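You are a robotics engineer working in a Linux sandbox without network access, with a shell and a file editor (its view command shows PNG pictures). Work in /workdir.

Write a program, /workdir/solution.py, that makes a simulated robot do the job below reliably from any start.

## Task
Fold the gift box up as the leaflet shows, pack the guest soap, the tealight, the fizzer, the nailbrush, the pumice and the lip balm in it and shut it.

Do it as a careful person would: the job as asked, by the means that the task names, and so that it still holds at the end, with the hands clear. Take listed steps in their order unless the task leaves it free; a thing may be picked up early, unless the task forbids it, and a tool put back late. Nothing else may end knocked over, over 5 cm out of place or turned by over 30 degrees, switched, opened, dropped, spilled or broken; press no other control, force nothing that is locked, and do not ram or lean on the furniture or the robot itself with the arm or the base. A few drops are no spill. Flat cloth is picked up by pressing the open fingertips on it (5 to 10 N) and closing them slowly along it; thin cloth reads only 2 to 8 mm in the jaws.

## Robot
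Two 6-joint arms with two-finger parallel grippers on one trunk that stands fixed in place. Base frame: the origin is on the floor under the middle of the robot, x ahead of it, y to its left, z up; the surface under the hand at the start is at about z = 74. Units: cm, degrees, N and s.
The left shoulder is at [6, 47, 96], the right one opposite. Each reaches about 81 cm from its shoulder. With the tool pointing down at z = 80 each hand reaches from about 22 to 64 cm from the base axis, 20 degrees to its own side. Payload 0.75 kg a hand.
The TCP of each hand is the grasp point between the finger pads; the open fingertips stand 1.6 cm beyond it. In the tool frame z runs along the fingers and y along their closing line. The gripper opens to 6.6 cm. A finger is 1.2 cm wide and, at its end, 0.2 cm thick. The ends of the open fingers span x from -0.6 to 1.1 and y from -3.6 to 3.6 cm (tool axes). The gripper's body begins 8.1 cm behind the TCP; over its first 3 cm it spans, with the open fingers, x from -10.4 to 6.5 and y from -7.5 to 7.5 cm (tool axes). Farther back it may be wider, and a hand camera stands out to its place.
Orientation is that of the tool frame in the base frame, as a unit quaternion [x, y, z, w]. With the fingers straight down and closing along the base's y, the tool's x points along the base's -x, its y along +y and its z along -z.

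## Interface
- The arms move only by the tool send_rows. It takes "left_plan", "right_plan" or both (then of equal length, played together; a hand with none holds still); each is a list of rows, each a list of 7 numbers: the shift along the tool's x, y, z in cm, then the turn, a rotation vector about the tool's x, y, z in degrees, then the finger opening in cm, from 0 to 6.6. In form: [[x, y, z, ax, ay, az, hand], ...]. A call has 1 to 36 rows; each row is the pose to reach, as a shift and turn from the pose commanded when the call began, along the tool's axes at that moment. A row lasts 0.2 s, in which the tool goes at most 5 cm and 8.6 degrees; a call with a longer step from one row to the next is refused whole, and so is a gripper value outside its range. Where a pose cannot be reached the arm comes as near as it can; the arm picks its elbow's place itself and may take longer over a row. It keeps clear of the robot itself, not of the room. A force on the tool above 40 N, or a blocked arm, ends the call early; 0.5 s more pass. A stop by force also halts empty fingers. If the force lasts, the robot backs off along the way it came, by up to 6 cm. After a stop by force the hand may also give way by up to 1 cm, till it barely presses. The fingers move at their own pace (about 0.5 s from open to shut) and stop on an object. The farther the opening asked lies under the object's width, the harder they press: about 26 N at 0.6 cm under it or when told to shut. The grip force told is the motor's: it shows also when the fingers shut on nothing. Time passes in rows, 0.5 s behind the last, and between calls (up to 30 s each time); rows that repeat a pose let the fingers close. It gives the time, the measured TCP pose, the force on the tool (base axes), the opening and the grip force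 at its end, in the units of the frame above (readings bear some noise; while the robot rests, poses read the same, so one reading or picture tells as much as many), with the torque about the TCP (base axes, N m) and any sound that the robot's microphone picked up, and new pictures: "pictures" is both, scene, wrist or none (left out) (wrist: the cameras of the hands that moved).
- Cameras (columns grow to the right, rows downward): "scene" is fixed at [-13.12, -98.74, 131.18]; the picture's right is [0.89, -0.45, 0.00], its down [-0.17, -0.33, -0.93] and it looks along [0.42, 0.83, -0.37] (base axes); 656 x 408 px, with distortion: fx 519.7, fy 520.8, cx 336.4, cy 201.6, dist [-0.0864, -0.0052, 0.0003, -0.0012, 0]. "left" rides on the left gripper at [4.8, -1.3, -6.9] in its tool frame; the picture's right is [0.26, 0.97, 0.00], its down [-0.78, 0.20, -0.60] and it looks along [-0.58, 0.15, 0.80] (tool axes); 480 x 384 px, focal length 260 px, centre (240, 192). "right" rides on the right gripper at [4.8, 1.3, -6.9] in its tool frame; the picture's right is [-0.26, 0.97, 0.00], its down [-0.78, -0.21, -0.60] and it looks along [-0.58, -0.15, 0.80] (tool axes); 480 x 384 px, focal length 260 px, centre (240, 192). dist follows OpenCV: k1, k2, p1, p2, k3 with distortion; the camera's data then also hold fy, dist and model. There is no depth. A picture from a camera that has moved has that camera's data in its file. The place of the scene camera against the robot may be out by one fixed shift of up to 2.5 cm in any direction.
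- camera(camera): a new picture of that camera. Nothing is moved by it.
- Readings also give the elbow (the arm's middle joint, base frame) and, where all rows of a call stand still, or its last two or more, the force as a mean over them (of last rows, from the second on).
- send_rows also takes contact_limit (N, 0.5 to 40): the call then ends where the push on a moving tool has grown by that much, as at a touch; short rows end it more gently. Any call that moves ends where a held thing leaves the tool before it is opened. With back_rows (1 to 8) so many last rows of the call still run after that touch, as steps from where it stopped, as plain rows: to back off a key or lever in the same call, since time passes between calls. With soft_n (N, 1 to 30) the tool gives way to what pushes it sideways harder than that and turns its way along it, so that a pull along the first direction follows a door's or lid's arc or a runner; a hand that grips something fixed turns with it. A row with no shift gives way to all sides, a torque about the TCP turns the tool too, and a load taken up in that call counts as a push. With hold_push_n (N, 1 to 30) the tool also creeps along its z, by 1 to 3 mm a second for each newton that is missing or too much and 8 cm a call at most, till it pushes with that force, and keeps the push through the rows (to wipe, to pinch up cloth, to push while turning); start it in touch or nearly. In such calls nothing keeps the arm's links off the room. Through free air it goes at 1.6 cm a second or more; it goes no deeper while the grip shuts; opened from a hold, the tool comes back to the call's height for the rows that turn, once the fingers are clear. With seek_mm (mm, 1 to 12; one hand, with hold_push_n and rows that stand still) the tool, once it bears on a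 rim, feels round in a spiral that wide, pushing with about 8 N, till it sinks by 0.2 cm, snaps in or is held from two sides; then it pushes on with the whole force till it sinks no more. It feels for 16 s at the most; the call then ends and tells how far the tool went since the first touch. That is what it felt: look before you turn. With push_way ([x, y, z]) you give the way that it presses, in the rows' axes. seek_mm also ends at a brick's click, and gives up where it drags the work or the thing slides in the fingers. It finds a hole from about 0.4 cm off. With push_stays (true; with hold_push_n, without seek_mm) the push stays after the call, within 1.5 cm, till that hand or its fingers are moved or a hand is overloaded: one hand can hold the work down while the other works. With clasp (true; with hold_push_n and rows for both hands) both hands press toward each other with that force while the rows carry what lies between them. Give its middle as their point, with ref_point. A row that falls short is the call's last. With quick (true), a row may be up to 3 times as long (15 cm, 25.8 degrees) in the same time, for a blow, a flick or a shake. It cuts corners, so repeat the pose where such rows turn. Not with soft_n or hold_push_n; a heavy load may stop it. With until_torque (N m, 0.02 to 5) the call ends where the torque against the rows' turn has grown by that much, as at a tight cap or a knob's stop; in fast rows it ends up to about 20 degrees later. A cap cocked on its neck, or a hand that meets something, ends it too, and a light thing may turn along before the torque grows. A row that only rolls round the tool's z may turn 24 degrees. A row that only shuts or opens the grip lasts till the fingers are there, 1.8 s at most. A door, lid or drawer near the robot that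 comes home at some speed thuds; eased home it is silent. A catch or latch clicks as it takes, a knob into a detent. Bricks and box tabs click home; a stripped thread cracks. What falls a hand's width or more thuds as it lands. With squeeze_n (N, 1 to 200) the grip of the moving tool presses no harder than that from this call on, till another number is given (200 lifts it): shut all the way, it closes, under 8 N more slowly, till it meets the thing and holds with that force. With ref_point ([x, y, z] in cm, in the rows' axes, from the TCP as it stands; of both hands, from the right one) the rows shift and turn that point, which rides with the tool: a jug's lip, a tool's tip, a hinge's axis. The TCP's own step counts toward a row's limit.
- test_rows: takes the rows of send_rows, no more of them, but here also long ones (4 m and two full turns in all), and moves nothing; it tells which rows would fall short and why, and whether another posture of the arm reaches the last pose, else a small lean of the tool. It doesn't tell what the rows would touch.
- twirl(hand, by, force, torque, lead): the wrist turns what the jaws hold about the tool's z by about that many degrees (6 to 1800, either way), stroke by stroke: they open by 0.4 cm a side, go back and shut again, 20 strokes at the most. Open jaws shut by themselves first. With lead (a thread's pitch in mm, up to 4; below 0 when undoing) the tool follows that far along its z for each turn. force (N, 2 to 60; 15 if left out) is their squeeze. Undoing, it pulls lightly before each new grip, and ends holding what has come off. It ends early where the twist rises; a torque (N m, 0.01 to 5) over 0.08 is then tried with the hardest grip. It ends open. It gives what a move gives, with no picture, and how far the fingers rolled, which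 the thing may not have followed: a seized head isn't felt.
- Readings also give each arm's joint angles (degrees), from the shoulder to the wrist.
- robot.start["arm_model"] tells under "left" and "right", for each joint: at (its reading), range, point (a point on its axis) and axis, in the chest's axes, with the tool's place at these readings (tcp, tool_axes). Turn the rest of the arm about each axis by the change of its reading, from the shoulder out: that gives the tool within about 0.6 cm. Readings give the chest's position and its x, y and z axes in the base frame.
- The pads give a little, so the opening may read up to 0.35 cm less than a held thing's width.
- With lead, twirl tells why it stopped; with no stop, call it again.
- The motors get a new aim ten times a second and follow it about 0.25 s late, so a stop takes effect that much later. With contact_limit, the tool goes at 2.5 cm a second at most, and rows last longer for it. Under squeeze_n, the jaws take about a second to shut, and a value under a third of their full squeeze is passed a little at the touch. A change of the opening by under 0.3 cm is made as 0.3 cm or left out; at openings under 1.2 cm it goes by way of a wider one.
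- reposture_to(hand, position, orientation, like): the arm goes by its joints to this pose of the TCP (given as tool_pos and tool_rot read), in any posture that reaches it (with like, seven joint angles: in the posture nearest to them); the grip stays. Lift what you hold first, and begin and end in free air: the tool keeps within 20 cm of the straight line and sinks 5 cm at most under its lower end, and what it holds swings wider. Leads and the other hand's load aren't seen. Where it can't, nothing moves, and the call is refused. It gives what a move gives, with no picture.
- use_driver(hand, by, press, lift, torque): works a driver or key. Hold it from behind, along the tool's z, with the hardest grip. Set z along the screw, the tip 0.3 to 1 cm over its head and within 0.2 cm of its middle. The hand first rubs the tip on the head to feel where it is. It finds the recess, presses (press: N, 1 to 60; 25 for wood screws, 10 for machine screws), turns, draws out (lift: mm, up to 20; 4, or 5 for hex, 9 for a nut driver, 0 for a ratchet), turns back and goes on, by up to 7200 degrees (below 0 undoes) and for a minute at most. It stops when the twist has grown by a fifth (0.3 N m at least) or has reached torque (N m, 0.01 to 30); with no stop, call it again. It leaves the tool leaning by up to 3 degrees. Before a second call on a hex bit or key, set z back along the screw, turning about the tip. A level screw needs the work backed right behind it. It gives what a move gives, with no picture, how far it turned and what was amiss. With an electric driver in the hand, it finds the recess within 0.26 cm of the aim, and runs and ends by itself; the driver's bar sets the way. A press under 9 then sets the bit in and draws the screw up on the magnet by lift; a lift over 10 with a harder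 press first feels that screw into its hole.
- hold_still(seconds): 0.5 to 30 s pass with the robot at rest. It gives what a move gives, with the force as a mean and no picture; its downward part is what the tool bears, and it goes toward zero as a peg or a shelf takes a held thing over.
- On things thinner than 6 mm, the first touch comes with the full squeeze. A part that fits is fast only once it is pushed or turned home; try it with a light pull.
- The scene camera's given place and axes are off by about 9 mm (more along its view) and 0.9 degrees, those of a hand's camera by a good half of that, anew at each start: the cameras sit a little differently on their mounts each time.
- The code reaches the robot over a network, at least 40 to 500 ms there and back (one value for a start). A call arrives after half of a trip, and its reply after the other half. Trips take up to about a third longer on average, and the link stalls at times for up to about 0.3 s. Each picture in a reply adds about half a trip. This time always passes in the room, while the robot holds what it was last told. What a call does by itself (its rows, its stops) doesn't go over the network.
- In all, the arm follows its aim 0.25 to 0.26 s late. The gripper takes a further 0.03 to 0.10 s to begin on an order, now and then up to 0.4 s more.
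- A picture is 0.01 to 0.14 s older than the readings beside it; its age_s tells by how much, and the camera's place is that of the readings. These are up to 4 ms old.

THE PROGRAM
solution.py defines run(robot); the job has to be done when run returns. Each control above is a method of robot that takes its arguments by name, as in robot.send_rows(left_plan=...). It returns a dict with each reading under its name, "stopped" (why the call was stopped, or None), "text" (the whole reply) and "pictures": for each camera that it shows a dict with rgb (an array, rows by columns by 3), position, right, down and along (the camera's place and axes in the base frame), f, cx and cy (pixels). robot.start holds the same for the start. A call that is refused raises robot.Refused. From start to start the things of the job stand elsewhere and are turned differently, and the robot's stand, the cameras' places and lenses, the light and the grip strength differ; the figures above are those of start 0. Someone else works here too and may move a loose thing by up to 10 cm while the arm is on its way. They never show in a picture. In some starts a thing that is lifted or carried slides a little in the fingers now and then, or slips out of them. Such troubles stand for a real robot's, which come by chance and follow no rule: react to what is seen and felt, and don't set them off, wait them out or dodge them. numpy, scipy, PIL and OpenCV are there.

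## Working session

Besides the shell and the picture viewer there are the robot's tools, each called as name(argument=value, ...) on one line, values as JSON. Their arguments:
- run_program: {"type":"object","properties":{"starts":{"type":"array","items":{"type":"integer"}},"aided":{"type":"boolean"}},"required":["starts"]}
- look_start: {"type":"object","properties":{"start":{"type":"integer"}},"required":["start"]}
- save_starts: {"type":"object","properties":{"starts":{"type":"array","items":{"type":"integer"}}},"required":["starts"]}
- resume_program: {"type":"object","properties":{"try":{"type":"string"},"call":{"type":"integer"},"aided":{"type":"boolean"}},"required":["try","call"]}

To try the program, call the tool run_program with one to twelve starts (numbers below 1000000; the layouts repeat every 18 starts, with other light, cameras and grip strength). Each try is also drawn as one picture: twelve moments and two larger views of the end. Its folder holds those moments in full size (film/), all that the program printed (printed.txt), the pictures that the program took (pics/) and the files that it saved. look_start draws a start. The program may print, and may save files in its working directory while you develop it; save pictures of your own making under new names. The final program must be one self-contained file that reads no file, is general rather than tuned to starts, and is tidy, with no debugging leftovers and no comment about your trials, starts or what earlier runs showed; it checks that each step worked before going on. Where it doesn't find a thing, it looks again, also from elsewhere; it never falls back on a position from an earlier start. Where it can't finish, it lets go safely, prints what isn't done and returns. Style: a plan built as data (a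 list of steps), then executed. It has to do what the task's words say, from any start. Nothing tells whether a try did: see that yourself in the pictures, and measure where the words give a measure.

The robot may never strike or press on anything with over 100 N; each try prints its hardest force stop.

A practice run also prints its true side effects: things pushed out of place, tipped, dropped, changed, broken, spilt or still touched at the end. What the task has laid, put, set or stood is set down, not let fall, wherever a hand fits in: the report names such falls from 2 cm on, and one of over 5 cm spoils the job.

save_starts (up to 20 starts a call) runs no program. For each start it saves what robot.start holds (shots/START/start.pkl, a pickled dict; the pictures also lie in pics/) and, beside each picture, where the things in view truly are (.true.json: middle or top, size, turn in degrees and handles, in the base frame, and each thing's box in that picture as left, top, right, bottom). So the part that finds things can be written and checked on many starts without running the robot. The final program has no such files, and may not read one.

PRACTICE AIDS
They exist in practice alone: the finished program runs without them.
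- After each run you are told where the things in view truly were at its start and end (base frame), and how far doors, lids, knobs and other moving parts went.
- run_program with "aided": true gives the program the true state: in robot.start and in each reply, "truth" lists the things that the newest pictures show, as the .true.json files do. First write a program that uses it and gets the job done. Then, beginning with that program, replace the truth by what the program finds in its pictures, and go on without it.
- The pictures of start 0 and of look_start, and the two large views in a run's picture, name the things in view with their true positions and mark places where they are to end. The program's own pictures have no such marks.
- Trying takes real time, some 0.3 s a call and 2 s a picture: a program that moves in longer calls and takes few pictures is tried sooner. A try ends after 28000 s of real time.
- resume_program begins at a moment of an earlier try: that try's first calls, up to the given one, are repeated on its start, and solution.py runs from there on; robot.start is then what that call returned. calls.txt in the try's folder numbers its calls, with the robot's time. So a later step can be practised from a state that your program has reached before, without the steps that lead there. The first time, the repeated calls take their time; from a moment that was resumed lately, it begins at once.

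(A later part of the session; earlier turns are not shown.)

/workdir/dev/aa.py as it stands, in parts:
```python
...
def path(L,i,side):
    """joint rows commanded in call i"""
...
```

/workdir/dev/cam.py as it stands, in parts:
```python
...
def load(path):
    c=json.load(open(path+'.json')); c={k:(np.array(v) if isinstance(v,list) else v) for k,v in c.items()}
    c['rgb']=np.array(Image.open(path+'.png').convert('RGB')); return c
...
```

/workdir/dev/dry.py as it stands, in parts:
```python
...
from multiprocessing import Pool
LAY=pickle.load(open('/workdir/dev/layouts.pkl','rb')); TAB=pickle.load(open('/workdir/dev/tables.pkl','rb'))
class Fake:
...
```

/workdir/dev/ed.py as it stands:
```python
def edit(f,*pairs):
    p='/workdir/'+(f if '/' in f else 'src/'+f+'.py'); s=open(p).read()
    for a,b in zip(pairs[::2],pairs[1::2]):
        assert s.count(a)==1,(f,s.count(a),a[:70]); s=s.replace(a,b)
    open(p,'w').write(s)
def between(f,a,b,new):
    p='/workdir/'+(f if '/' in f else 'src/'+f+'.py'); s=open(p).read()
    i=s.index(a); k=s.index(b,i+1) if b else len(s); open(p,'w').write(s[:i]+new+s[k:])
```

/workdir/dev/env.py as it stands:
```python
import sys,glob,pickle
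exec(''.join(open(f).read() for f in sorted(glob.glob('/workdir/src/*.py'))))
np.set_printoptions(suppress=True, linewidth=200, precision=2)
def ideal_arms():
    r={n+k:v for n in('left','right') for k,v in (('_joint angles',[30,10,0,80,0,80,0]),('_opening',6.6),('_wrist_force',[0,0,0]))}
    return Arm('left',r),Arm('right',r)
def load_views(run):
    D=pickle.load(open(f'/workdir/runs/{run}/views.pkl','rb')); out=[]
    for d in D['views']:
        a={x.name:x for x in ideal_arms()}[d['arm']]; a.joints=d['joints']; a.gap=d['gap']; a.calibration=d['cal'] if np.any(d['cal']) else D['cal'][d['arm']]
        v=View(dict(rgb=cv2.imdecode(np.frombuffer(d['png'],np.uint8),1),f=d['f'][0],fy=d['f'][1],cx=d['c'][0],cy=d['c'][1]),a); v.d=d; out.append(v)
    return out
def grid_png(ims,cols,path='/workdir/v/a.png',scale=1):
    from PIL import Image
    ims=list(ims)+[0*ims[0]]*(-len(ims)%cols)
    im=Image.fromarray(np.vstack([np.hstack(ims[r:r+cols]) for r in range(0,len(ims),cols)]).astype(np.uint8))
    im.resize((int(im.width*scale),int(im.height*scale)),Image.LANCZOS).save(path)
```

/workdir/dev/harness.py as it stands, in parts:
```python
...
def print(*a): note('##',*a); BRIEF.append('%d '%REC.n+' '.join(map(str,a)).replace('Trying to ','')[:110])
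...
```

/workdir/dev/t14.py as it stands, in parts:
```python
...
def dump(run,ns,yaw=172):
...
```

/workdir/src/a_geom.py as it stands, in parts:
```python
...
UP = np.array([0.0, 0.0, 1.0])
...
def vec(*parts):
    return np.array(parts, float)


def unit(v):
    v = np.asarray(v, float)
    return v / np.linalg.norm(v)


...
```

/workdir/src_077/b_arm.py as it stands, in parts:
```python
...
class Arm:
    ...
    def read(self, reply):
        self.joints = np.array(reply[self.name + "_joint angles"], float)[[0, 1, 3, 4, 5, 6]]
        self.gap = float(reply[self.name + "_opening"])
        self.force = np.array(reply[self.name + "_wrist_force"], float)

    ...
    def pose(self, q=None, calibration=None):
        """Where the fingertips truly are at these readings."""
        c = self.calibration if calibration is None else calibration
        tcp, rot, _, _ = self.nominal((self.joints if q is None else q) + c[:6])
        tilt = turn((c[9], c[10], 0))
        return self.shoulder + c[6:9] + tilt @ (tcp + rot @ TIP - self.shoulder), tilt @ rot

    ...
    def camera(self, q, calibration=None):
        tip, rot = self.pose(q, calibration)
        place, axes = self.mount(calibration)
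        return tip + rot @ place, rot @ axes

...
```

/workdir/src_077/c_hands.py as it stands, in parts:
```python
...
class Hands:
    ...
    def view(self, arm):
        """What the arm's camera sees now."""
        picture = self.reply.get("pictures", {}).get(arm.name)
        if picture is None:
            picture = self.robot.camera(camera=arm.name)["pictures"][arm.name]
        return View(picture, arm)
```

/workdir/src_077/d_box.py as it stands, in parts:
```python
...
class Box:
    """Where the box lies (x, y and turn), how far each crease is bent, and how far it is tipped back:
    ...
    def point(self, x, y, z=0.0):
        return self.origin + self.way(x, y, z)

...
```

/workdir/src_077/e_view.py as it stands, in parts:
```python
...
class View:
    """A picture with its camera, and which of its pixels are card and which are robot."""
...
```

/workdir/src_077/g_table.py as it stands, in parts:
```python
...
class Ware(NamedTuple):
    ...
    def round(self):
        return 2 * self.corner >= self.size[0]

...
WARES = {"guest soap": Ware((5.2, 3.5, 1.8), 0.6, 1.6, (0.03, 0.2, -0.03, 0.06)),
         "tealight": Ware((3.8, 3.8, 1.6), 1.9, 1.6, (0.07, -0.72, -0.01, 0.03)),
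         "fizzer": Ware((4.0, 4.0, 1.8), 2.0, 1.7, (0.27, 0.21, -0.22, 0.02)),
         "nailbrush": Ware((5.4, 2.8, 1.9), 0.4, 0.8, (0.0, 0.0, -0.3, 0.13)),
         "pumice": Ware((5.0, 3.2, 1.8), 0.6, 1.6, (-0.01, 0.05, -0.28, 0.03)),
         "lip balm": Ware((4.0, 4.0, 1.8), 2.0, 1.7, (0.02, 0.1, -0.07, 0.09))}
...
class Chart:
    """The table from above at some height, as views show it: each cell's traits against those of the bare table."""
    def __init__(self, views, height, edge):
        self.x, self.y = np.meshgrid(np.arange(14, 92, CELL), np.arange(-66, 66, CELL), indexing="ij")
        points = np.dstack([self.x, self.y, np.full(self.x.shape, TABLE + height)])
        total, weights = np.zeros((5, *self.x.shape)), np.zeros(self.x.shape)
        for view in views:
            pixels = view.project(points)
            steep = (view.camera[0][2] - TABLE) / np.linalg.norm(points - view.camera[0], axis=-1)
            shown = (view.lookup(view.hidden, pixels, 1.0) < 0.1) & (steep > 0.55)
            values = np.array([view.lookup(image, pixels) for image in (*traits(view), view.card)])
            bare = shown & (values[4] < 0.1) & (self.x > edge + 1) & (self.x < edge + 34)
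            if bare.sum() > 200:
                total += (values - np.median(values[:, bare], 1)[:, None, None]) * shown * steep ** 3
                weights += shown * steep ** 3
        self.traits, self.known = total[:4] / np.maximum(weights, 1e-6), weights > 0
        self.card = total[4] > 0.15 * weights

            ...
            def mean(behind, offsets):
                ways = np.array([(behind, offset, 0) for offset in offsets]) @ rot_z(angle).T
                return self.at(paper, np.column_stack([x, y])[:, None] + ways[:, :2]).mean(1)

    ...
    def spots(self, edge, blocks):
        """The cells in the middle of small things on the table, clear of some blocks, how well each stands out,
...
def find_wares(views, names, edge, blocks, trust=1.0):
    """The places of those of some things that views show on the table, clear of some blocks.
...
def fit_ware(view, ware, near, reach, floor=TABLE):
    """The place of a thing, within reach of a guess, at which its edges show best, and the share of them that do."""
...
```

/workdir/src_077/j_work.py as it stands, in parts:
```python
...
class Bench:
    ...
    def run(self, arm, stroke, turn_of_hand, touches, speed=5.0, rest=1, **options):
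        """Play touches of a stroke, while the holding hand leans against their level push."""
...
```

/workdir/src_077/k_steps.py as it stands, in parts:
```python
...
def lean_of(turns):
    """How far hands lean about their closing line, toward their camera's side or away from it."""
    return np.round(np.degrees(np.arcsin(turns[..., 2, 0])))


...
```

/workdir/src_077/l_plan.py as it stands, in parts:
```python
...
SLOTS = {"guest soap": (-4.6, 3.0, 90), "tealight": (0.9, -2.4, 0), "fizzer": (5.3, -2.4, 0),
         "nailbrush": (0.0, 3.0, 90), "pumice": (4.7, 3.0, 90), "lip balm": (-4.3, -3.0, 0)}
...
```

```bash
cd /workdir && cat src/b_arm.py src/h_stroke.py | head -250
```

```text
# ---------------------------------------------------------------- the arms

UPPER_ARM = vec(6, 0, 30)
FOREARM = 30.0
WRIST_TO_TCP = 20.0
TIP = vec(0.4, 0, 1.6)
WIDE_OPEN = 6.6
JOINT_RANGE = np.array([[-170, 170], [-100, 68], [19, 172], [-168, 168], [10, 120], [-168, 168]])
JOINT_FRICTION = vec(0.27, 0.74, 0.48, 0.25, 0.13, 0.35)
JOINT_SAG = vec(0, 1.6, 0.53, 0.48, 0.3, 0)
JOINT_GIVE = vec(0.85, 0.25, 0.15, 0.5, 0.25, 1.0)
# Joint offsets, shift and tilt of the shoulder, shift and turn of the camera on its mount.
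CALIBRATION_SPREAD = vec(1.5, 1.5, 1.5, 4, 3, 4, 0.8, 0.8, 0.8, 0.5, 0.5, 0.5, 0.5, 0.6, 0.4, 0.4, 0.4)


class Arm:
    """An arm's kinematics, its calibration and what it was last told. Poses are those of the fingertips."""

    def __init__(self, name, reply):
        self.name = name
        self.sign = 1 if name == "right" else -1
        self.shoulder = vec(6, -47 * self.sign, 96)
        self.calibration = np.zeros(len(CALIBRATION_SPREAD))
        self.opening = WIDE_OPEN
        self.steady = False
        self.read(reply)
        self.take_up()

    def read(self, reply):
        self.joints = np.array(reply[self.name + "_joint angles"], float)[[0, 1, 3, 4, 5, 6]]
        self.gap = float(reply[self.name + "_opening"])
        self.force = np.array(reply[self.name + "_wrist_force"], float)

    def take_up(self):
        """Go on from the readings, where the command is not known."""
        self.aim = self.joints.copy()
        self.drag = np.zeros(6)
        self.command = self.nominal(self.joints - self.sag(self.joints))[:2]
        self.known = False

    def nominal(self, q):
        """TCP, tool axes, elbow and wrist of the ideal arm."""
        upper = rot_z(self.sign * q[0]) @ rot_y(q[1])
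        elbow = self.shoulder + upper @ UPPER_ARM
        fore = upper @ rot_y(q[2])
        wrist = elbow + FOREARM * fore[:, 2]
        rot = fore @ rot_z(self.sign * q[3]) @ rot_y(q[4]) @ rot_z(self.sign * q[5])
        return wrist + WRIST_TO_TCP * rot[:, 2], rot, elbow, wrist

    def pose(self, q=None, calibration=None):
        """Where the fingertips truly are at these readings."""
        c = self.calibration if calibration is None else calibration
        tcp, rot, _, _ = self.nominal((self.joints if q is None else q) + c[:6])
        tilt = turn((c[9], c[10], 0))
        return self.shoulder + c[6:9] + tilt @ (tcp + rot @ TIP - self.shoulder), tilt @ rot

    @property
    def goal(self):
        return self.pose(self.aim)

    def mount(self, calibration=None):
        """The camera's place and axes, from the fingertips."""
        c = self.calibration if calibration is None else calibration
        s = self.sign
        axes = np.array([[-0.2565 * s, -0.775, -0.5775], [0.9665, -0.2058 * s, -0.1531 * s], [0, -0.5975, 0.8019]])
        return vec(4.8, 1.3 * s, -6.9) - TIP + c[11:14], turn(c[14:17]) @ axes

    def camera(self, q, calibration=None):
        tip, rot = self.pose(q, calibration)
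        place, axes = self.mount(calibration)
        return tip + rot @ place, rot @ axes

    def reach(self, tips, rots):
        """The readings at which the fingertips have these poses, and how far inside its range each lies."""
        c = self.calibration
        tilt = turn((c[9], c[10], 0))
        rots = tilt.T @ np.asarray(rots)
        wrist = (np.asarray(tips) - self.shoulder - c[6:9]) @ tilt - rots @ (TIP + WRIST_TO_TCP * UP)
        upper = np.linalg.norm(UPPER_ARM)
        crank = np.arctan2(UPPER_ARM[0], UPPER_ARM[2])
        stretch = (np.sum(wrist ** 2, -1) - upper ** 2 - FOREARM ** 2) / (2 * upper * FOREARM)
        bend = np.arccos(np.clip(stretch, -1, 1))
        azimuth = np.arctan2(wrist[..., 1], wrist[..., 0])
        rise = (np.arctan2(np.hypot(wrist[..., 0], wrist[..., 1]), wrist[..., 2])
                - np.arctan2(FOREARM * np.sin(bend), upper + FOREARM * np.cos(bend)))
        ca, sa, cp, sp = np.cos(azimuth), np.sin(azimuth), np.cos(rise + bend), np.sin(rise + bend)
        fore = np.stack([np.stack([ca * cp, sa * cp, -sp], -1), np.stack([-sa, ca, 0 * ca], -1),
                         np.stack([ca * sp, sa * sp, cp], -1)], -2)
        m = fore @ rots
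        q = np.degrees(np.stack([self.sign * azimuth, rise - crank, bend + crank,
                                 self.sign * np.arctan2(m[..., 1, 2], m[..., 0, 2]),
                                 np.arccos(np.clip(m[..., 2, 2], -1, 1)),
                                 self.sign * np.arctan2(m[..., 2, 1], -m[..., 2, 0])], -1)) - c[:6]
        margin = np.minimum(q - JOINT_RANGE[:, 0], JOINT_RANGE[:, 1] - q).min(-1)
        return q, margin - 100 * np.maximum(stretch - 1, 0)

    def sag(self, q):
        """How far the weight of the arm turns each joint past its command."""
        _, rot, elbow, wrist = self.nominal(q)
        base = rot_z(self.sign * q[0])
        fore = base @ rot_y(q[1] + q[2])
        hand = 9 * rot[:, 2]

        def moment(axis, lever):
            return lever[0] * axis[1] - lever[1] * axis[0]

        beyond_elbow = 1.3 * (wrist - elbow) + 0.9 * hand
        return JOINT_SAG * vec(0, moment(base[:, 1], 2.1 * (elbow - self.shoulder) + beyond_elbow) / 100,
                               moment(base[:, 1], beyond_elbow) / 50,
                               self.sign * moment(fore[:, 2], hand) / 9,
                               moment((fore @ rot_z(self.sign * q[3]))[:, 1], hand) / 9, 0)

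    def pressing(self, tip, rot, force):
        """The pose to aim at so that the soft arm bears on what it touches here with this force."""
        q = self.reach(tip, rot)[0]
        return self.pose(q + self.give(q) @ force)

    def give(self, q):
        """How far each joint yields to a newton along each axis at the fingertips."""
        levers = np.array([self.pose(q + step)[0] for step in 0.01 * np.eye(6)]) - self.pose(q)[0]
        return JOINT_GIVE[:, None] * levers / np.radians(0.01) / 100

    def softness(self):
        """How far the fingertips now yield to a newton along each axis."""
        return np.column_stack([self.pose(self.joints + step)[0] - self.pose()[0] for step in self.give(self.joints).T])

    def order(self, q):
        """Aim at these readings: the command makes up for sag and for friction the way each joint turns."""
        if not self.steady:
            self.drag = np.clip(self.drag + (q - self.aim) / (0.3 * JOINT_FRICTION), -1, 1)
        self.aim = q
        self.command = self.nominal(q - self.sag(q) + JOINT_FRICTION * self.drag)[:2]
        return self.command



# ---------------------------------------------------------------- strokes: fingertip paths with forces

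NONE = np.zeros(3)


class Touch(NamedTuple):
    """A fingertip's place on a path, the box as it is then, the force, the way into what is touched, the opening,
    the hand's turn from that of the stroke, and how far up the finger the card may bear."""
    point: np.ndarray
    box: Box
    force: np.ndarray = NONE
    into: np.ndarray = -UP
    opening: float = 0.0
    pitch: np.ndarray = np.eye(3)
    span: float = 0.0

    def harder(self, extra):
        return self._replace(force=self.force + extra * unit(self.force))


class Stroke(NamedTuple):
    """A path, the turns of the hand that may do it, the way its working finger faces (none if both work alike),
    the panels it works on, by how much the fingers may be short of room, and the range that each joint wants spare."""
    touches: list
    turns: np.ndarray
    facing: np.ndarray = UP
    panels: tuple = ()
    slack: float = 1e-3
    spare: float = 28.0

    def pose(self, touch, turns):
        """The fingertips' pose at a touch, for one turn of the hand or many."""
        side = -np.sign(turns[..., 1] @ self.facing)[..., None]
        rots = touch.pitch @ turns
        x, y, z = np.moveaxis(touch.into @ rots, -1, 0)
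        thick = np.maximum(y * side[..., 0], 0) if touch.opening > 0 else np.abs(y)
        flank = np.maximum(0.21 * x, -0.35 * x) + 0.41 * thick - z
        bulge = 0.47 * np.abs(x) + 0.26 * thick + touch.span * np.maximum(flank, 0)
        return touch.point - side * rots[..., 1] * touch.opening / 2 - touch.into * bulge[..., None], rots


def ramps(facing, tilts, yaws=(0,), spins=range(-50, 51, 5)):
    """Turns of the hand in which the inner face of a finger looks a level way, tilted up like a ramp."""
    down = [np.array([[0, s, 0], [s, 0, 0], [0, 0, -1]]) for s in (1, -1)]
    return np.array([rot_z(heading(facing) + yaw) @ rot_y(-tilt) @ rot_x(spin) @ hand
                     for tilt in tilts for yaw in yaws for spin in spins for hand in down])


def pointers(leans, toward=(1, 0), spread=180):
    """Turns of the hand in which the fingers lean toward a level way, give or take a spread."""
    return np.array([leaning(heading(toward) + azimuth, lean, roll) for lean in leans
                     for azimuth in np.arange(-spread, spread + 1, 15) for roll in range(-180, 180, 20)])


def swept(stroke, turn_of_hand, arm=None):
    """The balls of a hand along a stroke; with an arm, where it is told to be as it presses."""
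    balls = []
    for touch in stroke.touches:
        pose, shape = stroke.pose(touch, turn_of_hand), hand_balls(touch.opening)
        pose = arm.pressing(*pose, touch.force) if arm and touch.force.any() else pose
        balls.append(np.column_stack([placed(shape, *pose), shape[:, 3]]))
    return np.concatenate(balls)


def rank(arm, stroke, things):
    """The turns of the hand in which an arm can do a stroke, best first, with how good each is (0 to 1)."""
    turns, worth = stroke.turns, np.ones(len(stroke.turns))
    for touch in stroke.touches:
        worth = np.minimum(worth, arm.reach(*stroke.pose(touch, turns))[1] / (0.9 * stroke.spare) - 0.11)
    for touch in stroke.touches:
        turns, worth = turns[worth > 0], worth[worth > 0]
        fine, rough = room(*stroke.pose(touch, turns), touch.opening, touch.box.blocks() + things,
                           touch.box.blocks(stroke.panels) + things)
        worth = np.minimum(worth, np.minimum((fine / stroke.slack + 1) / 2, rough / 2))
    turns, worth = turns[worth > 0], worth[worth > 0]
    order = np.argsort(-worth, kind="stable")
    return turns[order], worth[order]


def cast(arms, work, holds, things):
    """Share a stroke and one of some holds, the earlier the better, out between the arms.
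    Gives the worth, the working arm, both hands' turns and the hold."""
    best = 0, None, None, None, None
    for arm, other in (arms, arms[::-1]):
        turns, worth = rank(arm, work, things)
        paths = {}
        for place, hold in enumerate(holds):
            liking = 0.8 ** place
            if not len(turns) or liking * worth[0] <= best[0]:
                break
            held, held_worth = rank(other, hold, things)
            shape = hand_balls(hold.touches[-1].opening)
            balls = placed(shape, *hold.pose(hold.touches[-1], held))
            for k in np.unique(np.geomspace(1, len(turns), 16).astype(int) - 1):
                if not len(held) or liking * worth[k] <= best[0]:
                    break
                if k not in paths:
                    paths[k] = np.concatenate([swept(work, turns[k]), swept(work, turns[k], arm) - (0, 0, 0, 1.5)])
                gaps = (cdist(balls.reshape(-1, 3), paths[k][:, :3]) - paths[k][:, 3]).min(1).reshape(len(held), -1)
                both = liking * np.minimum(np.minimum(held_worth, worth[k]), (gaps - shape[:, 3]).min(1) / 3)
                if both.max() > best[0]:
                    best = both.max(), arm, turns[k], held[both.argmax()], hold
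    return best
```

```bash
cd /workdir && grep -n "views\|'off'\|off=" dev/harness.py | head -12; cat > dev/t40.py <<'E'
exec(open('/workdir/dev/env.py').read())
import os
from multiprocessing import Pool
def one(run):
    try: V=load_views(run)
    except Exception as e: return []
    out=[]
    for k,v in enumerate(V):
        T=v.d['truth']
        held=[n for n in WARES if n in T and T[n]['centre'][2]>80 and abs(v.d['gap']-WARES[n].size[1])<0.6]
        if not held: continue
        n=held[0]; tip,rot=v.arm.pose(v.joints)
        place,share=fit_ware(v,WARES[n],tip,1.8,tip[2]-0.35)
        c=vec(*T[n]['centre']); off=vec(*v.d['off'][:2],0)
        xh=unit(np.cross(rot[:,1],UP)); xh*=np.sign(xh@rot[:,0])
        after=[w.d['truth'] for w in V[k+1:k+3] if n in w.d['truth'] and 'gift box' in w.d['truth'] and w.d['truth'][n]['centre'][2]<78]
        err=np.nan
        if after:
            g=after[0]['gift box']; b=Box((*g['centre'][:2],g['yaw'])); err=(vec(*after[0][n]['centre'])-b.point(*SLOTS[n][:2]))@xh
        out.append((run,k,n,lean_of(rot),(vec(*place[:2],tip[2])-tip)@xh,(vec(*place[:2],tip[2])-tip)@rot[:,1],share,(c+off-tip)@xh,c[2]-tip[2],err))
    return out
if __name__=='__main__':
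    runs=[os.path.basename(p) for a in sys.argv[1:] for p in sorted(glob.glob(f'/workdir/runs/{a}*'))]
    with Pool(2) as p: R=[r for o in p.map(one,runs) for r in o]
    pickle.dump(R,open('/tmp/held.pkl','wb'))
    for n in WARES:
        A=np.array([r[3:] for r in R if r[2]==n and np.isfinite(r[-1])])
        print(n,len(A),'est x',A[:,1].mean().round(2),A[:,1].std().round(2),'y',A[:,2].std().round(2),'share',np.percentile(A[:,3],(0,10,50)),'true',A[:,4].mean().round(2),A[:,4].std().round(2),'dz',A[:,5].mean().round(2),A[:,5].std().round(2),'end',A[:,6].mean().round(2),A[:,6].std().round(2),'end-est',(A[:,6]-A[:,1]).mean().round(2),(A[:,6]-A[:,1]).std().round(2))
    for r in R:
        if max(abs(r[4]),abs(r[-1]) if np.isfinite(r[-1]) else 0)>0.8: print(r[:3],np.array(r[3:]))
E
python dev/t40.py 067 063 062 061
```

```text
46:    VIEWS.append(dict(n=REC.n,arm=arm.name,joints=arm.joints.copy(),gap=arm.gap,cal=arm.calibration.copy(),png=cv2.imencode('.png',v.rgb)[1].tobytes(),f=v.focal,c=v.centre,truth=dict(REC.truth),fresh=list(REC.fresh),off=OFF.copy(),other=self.other(arm).joints.copy()))
89:def sight_ware(b,views,name,*a):
90:    r=_sight(b,views,name,*a); t=REC.fresh.get(name); VIEWS[-1]['ware']=name
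97:    st=dict(n=REC.n,arms=[dict(a.__dict__) for a in b.hands.arms],place=b.box.place,angles=b.box.angles,tip=b.box.tip,holder=h,depth=list(b.depth.values()),off=OFF.copy(),index=index,first=FIRST,
108:        b.__dict__.update(st['rest']); b.box=Box(st['place'],st['angles'],st.get('tip',0)); b.depth=dict(zip(hands.arms,st['depth'])); OFF[:]=st['off']; FIRST=st['first']
114:    pickle.dump(dict(views=VIEWS,cal={a.name:a.calibration for a in b.hands.arms}),open('views.pkl','wb'))
124:            note('charted',FIRST,'off',OFF,'edge',b.edge,'leaflet',b.leaflet[0],{n[:3]:p.round(1).tolist() for n,p in b.wares.items()})
guest soap 30 est x -0.2 0.52 y 0.27 share [0.7  0.79 0.89] true -0.01 0.23 dz 0.55 0.18 end -0.18 0.27 end-est 0.02 0.45
tealight 29 est x -0.11 0.18 y 0.05 share [0.92 0.98 1.  ] true -0.26 0.17 dz 0.35 0.13 end 3.55 1.95 end-est 3.66 2.04
fizzer 29 est x 0.01 0.17 y 0.08 share [0.69 0.81 0.99] true -0.26 0.2 dz 0.44 0.22 end -0.19 3.07 end-est -0.2 3.05
nailbrush 29 est x 0.01 0.44 y 0.39 share [0.69 0.78 0.88] true 0.02 0.27 dz 0.56 0.22 end -0.03 0.26 end-est -0.04 0.45
pumice 29 est x 0.94 0.97 y 0.35 share [0.51 0.58 0.74] true 0.0 0.23 dz 0.55 0.16 end -0.03 0.27 end-est -0.97 0.98
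lip balm 29 est x 0.14 0.58 y 0.21 share [0.59 0.72 0.88] true -0.07 0.24 dz 0.39 0.22 end -0.01 0.28 end-est -0.15 0.58
('067_start86', 93, 'tealight') [18.    0.    0.    1.   -0.34  0.34  4.12]
('067_start86', 97, 'fizzer') [ 9.    0.    0.    1.   -0.32  0.43 -2.8 ]
('067_start86', 101, 'nailbrush') [-18.     1.47   1.13   0.69  -0.05   0.46  -0.4 ]
('067_start87', 100, 'guest soap') [ 0.   -2.15  0.72  0.7  -0.08  0.55 -0.36]
('067_start87', 104, 'tealight') [18.   -0.2   0.03  1.   -0.27  0.19  3.78]
('067_start87', 108, 'fizzer') [-18.     0.2   -0.03   0.69   0.03  -0.24   3.45]
('067_start88', 89, 'tealight') [18.   -0.06  0.03  1.   -0.36  0.41  4.26]
('067_start88', 93, 'fizzer') [ 9.   -0.14 -0.04  1.   -0.6   0.6  -2.89]
('067_start88', 103, 'pumice') [0.   1.8  0.02 0.9  0.34 0.73 0.5 ]
('067_start89', 83, 'tealight') [27.    0.27 -0.04  1.    0.2   0.27  4.02]
('067_start89', 87, 'fizzer') [-18.     0.17   0.07   0.84  -0.09   0.47   3.91]
('067_start89', 97, 'pumice') [-0.    1.82 -0.23  0.51  0.07  0.42  0.  ]
('067_start90', 100, 'tealight') [18.   -0.27  0.05  1.   -0.4   0.53  4.08]
('067_start90', 104, 'fizzer') [ 9.   -0.08 -0.18  0.98 -0.48  0.57 -2.73]
('067_start90', 116, 'pumice') [ 0.    1.67  0.42  0.74 -0.02  0.69 -0.08]
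('067_start91', 101, 'tealight') [18.    0.1   0.02  1.    0.02  0.08  3.67]
('067_start91', 107, 'fizzer') [18.    0.08 -0.06  0.96 -0.28  0.08 -1.17]
('067_start91', 115, 'pumice') [18.    1.25  0.61  0.79  0.13  0.41  0.04]
('067_start92', 84, 'tealight') [18.   -0.13  0.05  1.   -0.4   0.3   4.52]
('067_start92', 88, 'fizzer') [ 9.    0.    0.    1.   -0.42  0.52 -2.65]
('067_start92', 103, 'lip balm') [-36.     1.49  -0.3    0.59  -0.27  -0.14  -0.13]
('067_start93', 84, 'tealight') [-9.    0.03  0.05  0.98  0.01 -0.06 -4.09]
('067_start93', 88, 'fizzer') [ 9.   -0.09  0.03  1.   -0.37  0.45  3.44]
('067_start93', 103, 'nailbrush') [-9.    0.81 -0.44  0.69  0.61  1.29  0.2 ]
('067_start93', 107, 'pumice') [ 0.    2.01 -0.02  0.81 -0.15  0.43 -0.16]
('067_start94', 101, 'tealight') [ 9.    0.01  0.16  0.97 -0.19  0.34  4.36]
('067_start94', 105, 'fizzer') [ 9.   -0.12  0.09  0.83 -0.25  0.4   3.38]
('067_start94', 113, 'pumice') [-9.   -0.87 -0.08  0.59 -0.24  0.65 -0.42]
('067_start95', 88, 'tealight') [18.   -0.17  0.1   1.   -0.42  0.36  4.  ]
('067_start95', 92, 'fizzer') [ 9.    0.    0.    0.99 -0.27  0.52 -2.6 ]
('067_start96', 83, 'tealight') [18.    0.    0.    1.   -0.23  0.37  4.02]
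('067_start96', 87, 'fizzer') [ 9.    0.05 -0.05  0.99 -0.15  0.66 -2.67]
('067_start96', 97, 'pumice') [ 0.    2.01  0.15  0.74 -0.04  0.54 -0.18]
('067_start96', 101, 'lip balm') [18.   -1.4   0.44  0.62 -0.2   0.38 -0.48]
('067_start97', 93, 'tealight') [ 9.   -0.18  0.09  1.   -0.42  0.43  3.86]
('067_start97', 97, 'fizzer') [ 9.    0.14 -0.03  1.   -0.2   0.52 -2.66]
('063_start33', 91, 'tealight') [18.   -0.34  0.05  1.   -0.29  0.41  3.75]
('063_start33', 95, 'fizzer') [-18.    -0.07   0.01   0.76   0.08   0.52   3.31]
('063_start35', 85, 'tealight') [-36.     0.43   0.05   0.92   0.17   0.42  -2.92]
('063_start35', 89, 'fizzer') [-27.    -0.27   0.1    0.9   -0.38   0.53   2.86]
('063_start35', 101, 'lip balm') [ 9.    2.11  0.87  0.76 -0.42  0.5  -0.07]
('063_start37', 79, 'guest soap') [-18.    -1.2   -0.91   0.71   0.11   0.62  -0.06]
('063_start37', 85, 'tealight') [18.   -0.27  0.08  1.   -0.18  0.33  3.35]
('063_start37', 92, 'fizzer') [-18.     0.04   0.05   0.82   0.1    0.51   4.15]
('063_start37', 100, 'pumice') [18.    1.61  0.75  0.89  0.2   0.42 -0.19]
('063_start41', 86, 'tealight') [18.    0.06 -0.04  1.   -0.18  0.17  4.05]
('063_start41', 90, 'fizzer') [ 9.    0.06 -0.04  1.   -0.16  0.3  -3.56]
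('063_start44', 100, 'tealight') [18.   -0.21  0.02  1.   -0.39  0.39  3.91]
('063_start44', 104, 'fizzer') [ 9.    0.    0.    1.   -0.32  0.61 -3.24]
('063_start44', 114, 'pumice') [ 0.    1.4   0.02  0.69 -0.08  0.72  0.  ]
('063_start46', 79, 'tealight') [18.   -0.18  0.09  1.   -0.43  0.33  4.13]
('063_start46', 83, 'fizzer') [ 9.   -0.29  0.09  1.   -0.69  0.44 -3.01]
('063_start46', 93, 'pumice') [-0.    1.66  0.93  0.77  0.01  0.56 -0.1 ]
('063_start50', 87, 'tealight') [18.   -0.08  0.13  1.   -0.3   0.34  4.25]
('063_start50', 94, 'fizzer') [ 9.   -0.05  0.05  0.99 -0.48  0.41 -2.94]
('063_start52', 89, 'tealight') [18.   -0.45  0.01  0.98 -0.53  0.4   3.99]
('063_start52', 93, 'fizzer') [ 9.   -0.19 -0.01  0.99 -0.5   0.54 -2.95]
('063_start52', 103, 'pumice') [0.   2.01 0.13 0.73 0.3  0.7  0.4 ]
('063_start57', 88, 'tealight') [ 9.   -0.13  0.03  1.   -0.15  0.41  4.78]
('063_start57', 92, 'fizzer') [ 9.   -0.21 -0.04  0.99 -0.42  0.56  2.97]
('063_start57', 100, 'pumice') [ 0.    1.4  -0.04  0.69 -0.12  0.62 -0.19]
('063_start58', 94, 'tealight') [ 9.    0.    0.    1.   -0.15  0.41  3.99]
('063_start58', 98, 'fizzer') [ 9.    0.07 -0.12  0.91 -0.06  0.5   3.56]
('063_start58', 106, 'pumice') [-9.    1.21 -0.05  0.56 -0.18  0.81 -0.32]
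('063_start61', 94, 'tealight') [ 9.   -0.15  0.    1.   -0.28  0.55  4.26]
('063_start61', 98, 'fizzer') [ 9.    0.28  0.    1.   -0.06  0.68 -2.43]
('063_start61', 108, 'pumice') [1.   1.53 0.02 0.81 0.13 0.7  0.2 ]
('061_start34', 88, 'tealight') [18.   -0.09 -0.03  1.   -0.4   0.39  4.08]
('061_start34', 92, 'fizzer') [ 9.   -0.19 -0.    0.99 -0.56  0.54 -3.01]
('061_start34', 102, 'pumice') [-0.    1.87  0.6   0.79  0.06  0.71  0.1 ]
('061_start39', 91, 'tealight') [18.   -0.25  0.12  1.   -0.2   0.32  3.88]
('061_start39', 95, 'fizzer') [-18.     0.5    0.11   0.75  -0.09   0.07   3.52]
('061_start39', 105, 'pumice') [ 0.    1.87  0.21  0.8  -0.18  0.76 -0.28]
('061_start40', 97, 'tealight') [ 9.   -0.25 -0.01  0.98 -0.34  0.53  3.96]
('061_start40', 101, 'fizzer') [ 9.    0.06  0.03  0.94 -0.13  0.53  3.54]
('061_start42', 87, 'tealight') [18.   -0.13  0.02  1.   -0.26  0.32  4.05]
('061_start42', 91, 'fizzer') [ 9.    0.15  0.01  1.   -0.14  0.59 -2.65]
('061_start42', 105, 'pumice') [0.   1.87 0.42 0.91 0.19 0.63 0.12]
('061_start43', 89, 'guest soap') [-0.   -0.99  0.08  0.74 -0.03  0.72 -0.57]
('061_start43', 93, 'tealight') [ 9.   -0.29 -0.06  0.94 -0.36  0.41  4.15]
('061_start43', 97, 'fizzer') [ 9.    0.15 -0.    0.97 -0.18  0.62 -2.64]
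('061_start43', 108, 'pumice') [-0.    2.    0.32  0.86 -0.18  0.46 -0.2 ]
('061_start47', 92, 'tealight') [ 9.   -0.13  0.03  1.   -0.32  0.42  4.82]
('061_start47', 96, 'fizzer') [ 9.   -0.01 -0.24  0.94 -0.26 -0.13  3.09]
```

```bash
cd /workdir && cat > dev/t41.py <<'E'
exec(open('/workdir/dev/env.py').read())
import json
from PIL import Image
def pic(run,n):
    j=json.load(open(f'/workdir/runs/{run}/pics/{n}.json')); j['rgb']=np.array(Image.open(f'/workdir/runs/{run}/pics/{n}.png').convert('RGB')); return j
j=pic('077_start121','415_right'); print({k:v for k,v in j.items() if k!='rgb'})
j.setdefault('f',j.get('fx')); v=View(j)
for edge in (29,30,31):
    c=Chart([v],1.6,edge); print(edge,c.known.sum(), find_wares([v],list(WARES),edge,[]), find_wares([v],['nailbrush'],edge,[],0.2))
p,cl,lo=c.spots(30,[])
for k in np.argsort(-cl)[::12][:8]: print(p[k],cl[k],lo[k])
print(fit_ware(v,WARES['nailbrush'],vec(66.3,-44.6,0),2.5))
E
python dev/t41.py; grep -h "sight" runs/067_start8[6-9]/log.txt | head -20
```

```text
{'position': [60.15, -44.72, 89.34], 'right': [0.1314, 0.9816, 0.1384], 'down': [0.5853, -0.1895, 0.7884], 'along': [0.8002, -0.0227, -0.5994], 'f': 259.9, 'cx': 240.0, 'cy': 192.0, 'age_s': 0.024}
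29 0 {} {}
30 0 {} {}
31 0 {} {}
(array([ 67.27, -44.43,  10.  ]), np.float64(0.8652264834548062))
350 845 sight #88 guest soap True [ 54.67  50.27 115.  ] [ 54.6  50.2 -63.2]
360 872 sight #92 tealight True [58.73 28.33  0.  ] [ 58.7  28.2 159.8]
370 896 sight #96 fizzer True [44.6  35.33  0.  ] [ 44.6  35.2 -40.2]
381 923 sight #100 nailbrush True [ 53.2  -43.73  30.  ] [ 53.1 -43.6  30.8]
391 951 sight #104 pumice False [ 74.13 -30.07  57.5 ] [  74.   -29.9 -125.2]
392 954 sight #105 pumice True [ 74.06 -30.13  55.  ] [  74.   -29.9 -125.2]
402 978 sight #106 pumice True [ 47.13 -37.87 107.5 ] [ 47.1 -37.7 -73.2]
403 983 sight #107 pumice True [ 47.13 -37.87 107.5 ] [ 47.1 -37.7 -73.2]
415 1016 sight #112 lip balm False [ 36.67 -35.87   0.  ] [ 36.9 -35.8  51.8]
416 1019 sight #113 lip balm True [ 36.93 -36.     0.  ] [ 36.9 -35.8  51.8]
413 1006 sight #99 guest soap True [ 37.67  29.6  150.  ] [ 37.7  29.4 148.6]
423 1030 sight #103 tealight True [34.27 36.6   0.  ] [ 34.2  36.3 113.6]
433 1054 sight #107 fizzer True [48.6  35.87  0.  ] [48.6 35.6 44.6]
452 1098 sight #113 nailbrush True [ 34.93 -38.73  70.  ] [ 35.3 -38.8  70.6]
470 1141 sight #119 pumice True [ 47.87 -30.8   57.5 ] [  48.1  -30.6 -123.4]
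480 1168 sight #123 lip balm True [ 60.67 -39.8    0.  ] [  61.   -39.6 -165.4]
363 984 sight #84 guest soap True [43.86 22.53 42.5 ] [  44.1   22.3 -138.2]
373 1009 sight #88 tealight True [34.33 26.6   0.  ] [ 34.6  26.3 -81.2]
383 1033 sight #92 fizzer True [51.07 32.8   0.  ] [  51.4   32.5 -140.2]
402 1081 sight #98 nailbrush True [ 46.93 -40.33  45.  ] [ 47.  -40.2  44.8]
```

```bash
cd /workdir && cat > dev/t42.py <<'E'
exec(open('/workdir/dev/env.py').read())
import os
from multiprocessing import Pool
TAB=pickle.load(open('/workdir/dev/tables.pkl','rb'))
def one(run):
    try: V=load_views(run)
    except Exception as e: return []
    out=[]; edge=TAB[int(run.split('start')[1])%18][0]
    for k,v in enumerate(V):
        n=v.d.get('ware'); T=v.d['truth']
        if not n or n not in T: continue
        c=vec(*T[n]['centre'])+vec(*v.d['off'][:2],0); tip=v.arm.pose(v.joints)[0]
        if np.hypot(*(tip-c)[:2])>1.5 or c[2]>75.1: continue
        f=find_wares([v],[m for m in WARES if list(WARES).index(m)>=list(WARES).index(n)],edge,[])
        how=0
        if n not in f: f=find_wares([v],[n],edge,[],0.2); how=1
        out.append((run,k,n,int(lean_of(v.arm.pose(v.joints)[1])),round(c[0]-edge),how if n in f else 2,np.hypot(*(f[n]-c)[:2]).round(2) if n in f else -1))
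    return out
if __name__=='__main__':
    runs=[os.path.basename(p) for a in sys.argv[1:] for p in sorted(glob.glob(f'/workdir/runs/{a}*'))]
    with Pool(2) as p: R=[r for o in p.map(one,runs) for r in o]
    print(len(R),[sum(r[5]==k for r in R) for k in range(3)],np.percentile([r[6] for r in R if r[6]>=0],(50,90,100)))
    for r in R:
        if r[5]==2 or r[6]>0.7: print(*r)
E
python dev/t42.py 067 063 062 061 056; python - <<'E'
import sys; sys.path.insert(0,'/workdir/dev')
from ed import *
edit('g_table','''            bare = shown & (values[4] < 0.1) & (self.x > edge + 1) & (self.x < edge + 34)
''','''            bare = shown & (values[4] < 0.1) & (self.x > edge + 1) & (self.x < max(edge + 34, view.camera[0][0] + 12))
''')
E
python dev/t42.py 067 063 062 061 056; python dev/t41.py | head -4 | tail -3
```

```text
261 [229, 13, 19] [0.27 0.46 1.19]
067_start86 104 pumice -45 43 2 -1
067_start86 112 lip balm -36 6 2 -1
067_start93 91 nailbrush -9 34 1 0.85
067_start93 96 nailbrush -36 39 1 1.19
067_start95 95 nailbrush -18 41 2 -1
063_start33 104 pumice -18 26 2 -1
063_start41 93 nailbrush -18 41 2 -1
063_start50 101 pumice -45 43 2 -1
063_start58 91 tealight -45 31 2 -1
061_start39 100 nailbrush 0 34 2 -1
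061_start40 93 tealight -45 31 2 -1
061_start45 85 guest soap -45 44 2 -1
061_start45 90 guest soap -36 46 2 -1
056_start20 117 nailbrush -18 37 2 -1
056_start23 112 nailbrush -18 41 2 -1
056_start23 117 nailbrush -18 40 2 -1
056_start30 95 guest soap -18 38 2 -1
056_start31 102 nailbrush -18 36 2 -1
056_start31 107 pumice -45 38 2 -1
056_start31 113 lip balm -18 36 2 -1
056_start32 109 pumice -46 43 2 -1
261 [230, 21, 10] [ 0.27  0.48 18.64]
067_start86 104 pumice -45 43 2 -1
067_start86 112 lip balm -36 6 2 -1
067_start92 91 nailbrush -18 37 1 18.64
067_start93 91 nailbrush -9 34 1 0.85
067_start93 96 nailbrush -36 39 1 1.19
063_start33 104 pumice -18 26 2 -1
063_start41 93 nailbrush -18 41 2 -1
063_start50 101 pumice -45 43 2 -1
063_start58 91 tealight -45 31 2 -1
061_start39 100 nailbrush 0 34 2 -1
061_start40 93 tealight -45 31 2 -1
061_start45 85 guest soap -45 44 1 0.73
061_start45 90 guest soap -36 46 0 0.8
056_start31 107 pumice -45 38 2 -1
056_start32 109 pumice -46 43 2 -1
29 2898 {'lip balm': array([ 68.13, -35.8 ,   0.  ])} {'nailbrush': array([ 67.27, -44.4 ,  10.  ])}
30 2898 {'lip balm': array([ 68.13, -35.8 ,   0.  ])} {'nailbrush': array([ 67.27, -44.4 ,  10.  ])}
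31 2898 {'lip balm': array([ 68.13, -35.8 ,   0.  ])} {'nailbrush': array([ 67.27, -44.4 ,  10.  ])}
```

```bash
cd /workdir && cp src_077/g_table.py src/g_table.py && diff -rq src src_077; cat src/*.py | cmp - solution.py && cmp solution.py final_077.py && echo unchanged
```

```text
unchanged
```

run_program(starts=[122,123,124,125,126,127,130,135,139,140,143,145])

```text
start 122: the program ran to its end; ended at 1129 s after 472 calls; force stops 1, the hardest at 40 N; side effects: none; picture: runs/078_start122/film.png
truly, at the start (base frame, cm): gift box middle [45.6, 9.4, 74.1], turned 164.0 degrees; guest soap middle [55.0, 50.1, 74.9], turned -63.0 degrees; gift box inside top [45.5, 9.2, 74.3], turned 164.0 degrees; tealight middle [59.1, 28.1, 74.8], turned 160.0 degrees; fizzer middle [45.0, 35.1, 74.9], turned -40.0 degrees; nailbrush middle [53.5, -43.7, 74.9], turned 31.0 degrees; pumice middle [74.4, -30.0, 74.9], turned -125.0 degrees; lip balm middle [37.3, -35.9, 74.9], turned 52.0 degrees; gift box right front ear middle [37.3, 22.1, 74.1], turned to -0.0 degrees (shut 90.0, open 0.0); gift box right side middle [34.5, 12.6, 74.1], turned to 0.0 degrees (shut 90.0, open 0.0); gift box front wall middle [48.3, 18.7, 74.1], turned to -0.0 degrees (shut 90.0, open 0.0); gift box wall top middle [49.0, 21.3, 74.1], turned to -0.0 degrees (shut 90.0, open 0.0); gift box inner wall middle [49.8, 23.9, 74.1], turned to 0.0 degrees (shut 90.0, open 0.0); gift box right back ear middle [31.8, 3.2, 74.1], turned to 0.0 degrees (shut 90.0, open 0.0); gift box right lid wing middle [30.1, -6.3, 74.1], turned to 0.0 degrees (shut 90.0, open 0.0); gift box back wall middle [42.9, 0.0, 74.1], turned to -0.0 degrees (shut 90.0, open 0.0)
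truly, at the end (base frame, cm): gift box middle [39.0, -4.6, 74.1], turned -177.0 degrees; guest soap middle [43.4, -7.4, 75.2], turned 94.0 degrees; gift box inside top [39.0, -4.8, 74.3], turned -177.0 degrees; tealight middle [37.7, -2.0, 75.1], turned -94.0 degrees; fizzer middle [33.4, -2.3, 75.2], turned -61.0 degrees; nailbrush middle [39.0, -8.0, 75.2], turned -88.0 degrees; pumice middle [34.4, -7.9, 75.2], turned -87.0 degrees; gift box back wall middle [39.4, -12.1, 76.5], turned to 87.5 degrees (shut 90.0, open 0.0); gift box left back ear middle [45.8, -11.3, 76.4], turned to 89.5 degrees (shut 90.0, open 0.0); gift box right back ear middle [32.9, -12.1, 76.4], turned to 89.5 degrees (shut 90.0, open 0.0); gift box lid middle [39.0, -5.3, 78.5], turned to 95.2 degrees (shut 90.0, open 0.0); gift box wall top middle [38.5, 2.5, 78.9], turned to 80.7 degrees (shut 90.0, open 0.0); gift box left lid wing middle [47.6, -4.6, 76.7], turned to 91.6 degrees (shut 90.0, open 0.0); gift box right lid wing middle [30.3, -5.6, 76.7], turned to 90.7 degrees (shut 90.0, open 0.0); gift box left side middle [48.0, -4.0, 76.5], turned to 91.4 degrees (shut 90.0, open 0.0); gift box front wall middle [38.5, 2.8, 76.5], turned to 89.5 degrees (shut 90.0, open 0.0)
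truly, parts that move: gift box right front ear turns from 90 (shut) to 0 (open) degrees: -0 at the start, -78.9 to 170.9 on the way, 89.6 at the end; gift box right side turns from 90 (shut) to 0 (open) degrees: 0 at the start, 0 to 161.7 on the way, 91 at the end; gift box front wall turns from 90 (shut) to 0 (open) degrees: -0 at the start, -0 to 90.7 on the way, 89.5 at the end; gift box wall top turns from 90 (shut) to 0 (open) degrees: -0 at the start, -0.1 to 98.7 on the way, 80.7 at the end; gift box inner wall turns from 90 (shut) to 0 (open) degrees: 0 at the start, 0 to 109.8 on the way, 98.3 at the end; gift box right back ear turns from 90 (shut) to 0 (open) degrees: 0 at the start, -78.9 to 166.7 on the way, 89.5 at the end; gift box right lid wing turns from 90 (shut) to 0 (open) degrees: 0 at the start, 0 to 172 on the way, 90.7 at the end; gift box back wall turns from 90 (shut) to 0 (open) degrees: -0 at the start, -0.1 to 90.5 on the way, 87.5 at the end
Trying to fold up the near side: stopped in row 1 (left hand): the force on the tool passed its limit at 40 N (the readings are from after the stop); the commanded pose is now the measured one.
Trying to pack the pumice: stopped in row 5 (right hand): the held thing left the tool; the commanded pose is now the measured one.
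The box is folded, packed and shut.

start 123: the program ran to its end; ended at 1171 s after 459 calls; force stops 0; side effects: none; picture: runs/078_start123/film.png
truly, at the start (base frame, cm): gift box middle [39.7, 0.5, 74.1], turned 155.0 degrees; guest soap middle [37.5, 29.7, 74.9], turned 149.0 degrees; gift box inside top [39.6, 0.3, 74.3], turned 155.0 degrees; tealight middle [34.0, 36.6, 74.8], turned 114.0 degrees; fizzer middle [48.4, 35.9, 74.9], turned 45.0 degrees; nailbrush middle [35.1, -38.5, 74.9], turned 71.0 degrees; pumice middle [47.9, -30.3, 74.9], turned -123.0 degrees; lip balm middle [60.8, -39.3, 74.9], turned -165.0 degrees; gift box right front ear middle [33.5, 14.4, 74.1], turned to -0.0 degrees (shut 90.0, open 0.0); gift box right side middle [29.3, 5.3, 74.1], turned to 0.0 degrees (shut 90.0, open 0.0); gift box front wall middle [43.8, 9.4, 74.1], turned to -0.0 degrees (shut 90.0, open 0.0); gift box wall top middle [45.0, 11.8, 74.1], turned to -0.0 degrees (shut 90.0, open 0.0); gift box inner wall middle [46.1, 14.2, 74.1], turned to 0.0 degrees (shut 90.0, open 0.0); gift box right lid wing middle [22.1, -12.6, 74.1], turned to 0.0 degrees (shut 90.0, open 0.0); gift box right back ear middle [25.2, -3.5, 74.1], turned to 0.0 degrees (shut 90.0, open 0.0); gift box lid middle [31.7, -16.8, 74.1], turned to 0.0 degrees (shut 90.0, open 0.0)
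truly, at the end (base frame, cm): gift box middle [36.8, -4.5, 74.1], turned 173.0 degrees; guest soap middle [41.3, -8.3, 75.2], turned 82.0 degrees; gift box inside top [36.8, -4.7, 74.3], turned 173.0 degrees; tealight middle [36.2, -1.7, 75.1], turned -15.0 degrees; fizzer middle [31.8, -1.0, 75.2], turned -8.0 degrees; nailbrush middle [36.5, -7.7, 75.2], turned -96.0 degrees; pumice middle [31.6, -6.5, 75.2], turned 83.0 degrees; lip balm middle [41.8, -1.8, 75.2], turned -43.0 degrees; gift box left back ear middle [42.5, -12.3, 76.5], turned to 89.4 degrees (shut 90.0, open 0.0); gift box back wall middle [35.9, -11.9, 76.5], turned to 87.5 degrees (shut 90.0, open 0.0); gift box right back ear middle [29.5, -10.8, 76.5], turned to 89.4 degrees (shut 90.0, open 0.0); gift box lid middle [36.7, -5.2, 78.6], turned to 94.8 degrees (shut 90.0, open 0.0); gift box left lid wing middle [45.3, -5.9, 76.8], turned to 92.8 degrees (shut 90.0, open 0.0); gift box left side middle [45.9, -5.5, 76.5], turned to 89.7 degrees (shut 90.0, open 0.0); gift box wall top middle [37.6, 2.6, 78.9], turned to 83.8 degrees (shut 90.0, open 0.0); gift box front wall middle [37.6, 2.9, 76.5], turned to 89.4 degrees (shut 90.0, open 0.0)
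truly, parts that move: gift box right front ear turns from 90 (shut) to 0 (open) degrees: -0 at the start, -78.9 to 167.8 on the way, 89.6 at the end; gift box right side turns from 90 (shut) to 0 (open) degrees: 0 at the start, 0 to 161.6 on the way, 89.7 at the end; gift box front wall turns from 90 (shut) to 0 (open) degrees: -0 at the start, -0 to 90.7 on the way, 89.4 at the end; gift box wall top turns from 90 (shut) to 0 (open) degrees: -0 at the start, -0.5 to 98.6 on the way, 83.8 at the end; gift box inner wall turns from 90 (shut) to 0 (open) degrees: 0 at the start, -0.5 to 109.7 on the way, 95.3 at the end; gift box right lid wing turns from 90 (shut) to 0 (open) degrees: 0 at the start, 0 to 172 on the way, 93.7 at the end; gift box right back ear turns from 90 (shut) to 0 (open) degrees: 0 at the start, -78.9 to 169.2 on the way, 89.4 at the end; gift box lid turns from 90 (shut) to 0 (open) degrees: 0 at the start, -0.6 to 94.8 on the way, 94.8 at the end
Trying to pack the tealight: the tealight is not in the fingers.
The box is folded, packed and shut.

start 124: the program ran to its end; ended at 1132 s after 454 calls; force stops 0; side effects: none; picture: runs/078_start124/film.png
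truly, at the start (base frame, cm): gift box middle [42.5, -7.0, 74.1], turned -145.0 degrees; guest soap middle [44.1, 22.3, 74.9], turned -138.0 degrees; gift box inside top [42.6, -7.2, 74.3], turned -145.0 degrees; tealight middle [34.6, 26.3, 74.8], turned -81.0 degrees; fizzer middle [51.4, 32.5, 74.9], turned -140.0 degrees; nailbrush middle [47.4, -39.9, 74.9], turned 39.0 degrees; pumice middle [62.2, -36.7, 74.9], turned -79.0 degrees; lip balm middle [41.1, -49.8, 74.9], turned -123.0 degrees; gift box left front ear middle [46.3, 7.7, 74.1], turned to -0.0 degrees (shut 90.0, open 0.0); gift box inner wall middle [33.9, 5.4, 74.1], turned to 0.0 degrees (shut 90.0, open 0.0); gift box wall top middle [35.4, 3.2, 74.1], turned to -0.0 degrees (shut 90.0, open 0.0); gift box front wall middle [36.9, 1.0, 74.1], turned to -0.0 degrees (shut 90.0, open 0.0); gift box left side middle [51.9, -0.5, 74.1], turned to 0.0 degrees (shut 90.0, open 0.0); gift box right side middle [33.0, -13.6, 74.1], turned to 0.0 degrees (shut 90.0, open 0.0); gift box right back ear middle [38.5, -21.6, 74.1], turned to 0.0 degrees (shut 90.0, open 0.0); gift box right front ear middle [27.3, -5.3, 74.1], turned to -0.0 degrees (shut 90.0, open 0.0)
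truly, at the end (base frame, cm): gift box middle [37.2, -7.7, 74.1], turned -175.0 degrees; guest soap middle [42.1, -10.1, 75.2], turned 95.0 degrees; gift box inside top [37.2, -7.9, 74.3], turned -175.0 degrees; tealight middle [35.9, -5.2, 75.1], turned 165.0 degrees; fizzer middle [31.2, -5.5, 75.2], turned 163.0 degrees; nailbrush middle [37.0, -10.8, 75.2], turned -85.0 degrees; pumice middle [32.6, -11.0, 75.2], turned -85.0 degrees; gift box back wall middle [37.8, -15.2, 76.5], turned to 87.5 degrees (shut 90.0, open 0.0); gift box left back ear middle [44.2, -14.3, 76.5], turned to 89.4 degrees (shut 90.0, open 0.0); gift box right back ear middle [31.3, -15.3, 76.5], turned to 89.5 degrees (shut 90.0, open 0.0); gift box lid middle [37.2, -8.4, 78.5], turned to 95.2 degrees (shut 90.0, open 0.0); gift box left lid wing middle [45.8, -7.5, 76.7], turned to 91.5 degrees (shut 90.0, open 0.0); gift box left side middle [46.3, -7.0, 76.5], turned to 90.3 degrees (shut 90.0, open 0.0); gift box right lid wing middle [28.6, -8.9, 76.7], turned to 91.2 degrees (shut 90.0, open 0.0); gift box right side middle [28.1, -8.5, 76.5], turned to 90.8 degrees (shut 90.0, open 0.0); gift box wall top middle [36.6, -0.7, 78.9], turned to 81.0 degrees (shut 90.0, open 0.0)
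truly, parts that move: gift box left front ear turns from 90 (shut) to 0 (open) degrees: -0 at the start, -78.2 to 171.7 on the way, 89.6 at the end; gift box inner wall turns from 90 (shut) to 0 (open) degrees: 0 at the start, 0 to 109.4 on the way, 98 at the end; gift box wall top turns from 90 (shut) to 0 (open) degrees: -0 at the start, -0 to 98.6 on the way, 81 at the end; gift box front wall turns from 90 (shut) to 0 (open) degrees: -0 at the start, -0 to 90.7 on the way, 89.5 at the end; gift box left side turns from 90 (shut) to 0 (open) degrees: 0 at the start, 0 to 160.9 on the way, 90.3 at the end; gift box right side turns from 90 (shut) to 0 (open) degrees: 0 at the start, 0 to 161.7 on the way, 90.8 at the end; gift box right back ear turns from 90 (shut) to 0 (open) degrees: 0 at the start, -78.9 to 168.3 on the way, 89.5 at the end; gift box right front ear turns from 90 (shut) to 0 (open) degrees: -0 at the start, -78.9 to 164.7 on the way, 89.6 at the end
Trying to set the box on its base: the box has moved.
The box is folded, packed and shut.

start 125: the program ran to its end; ended at 1173 s after 474 calls; force stops 0; side effects: none; picture: runs/078_start125/film.png
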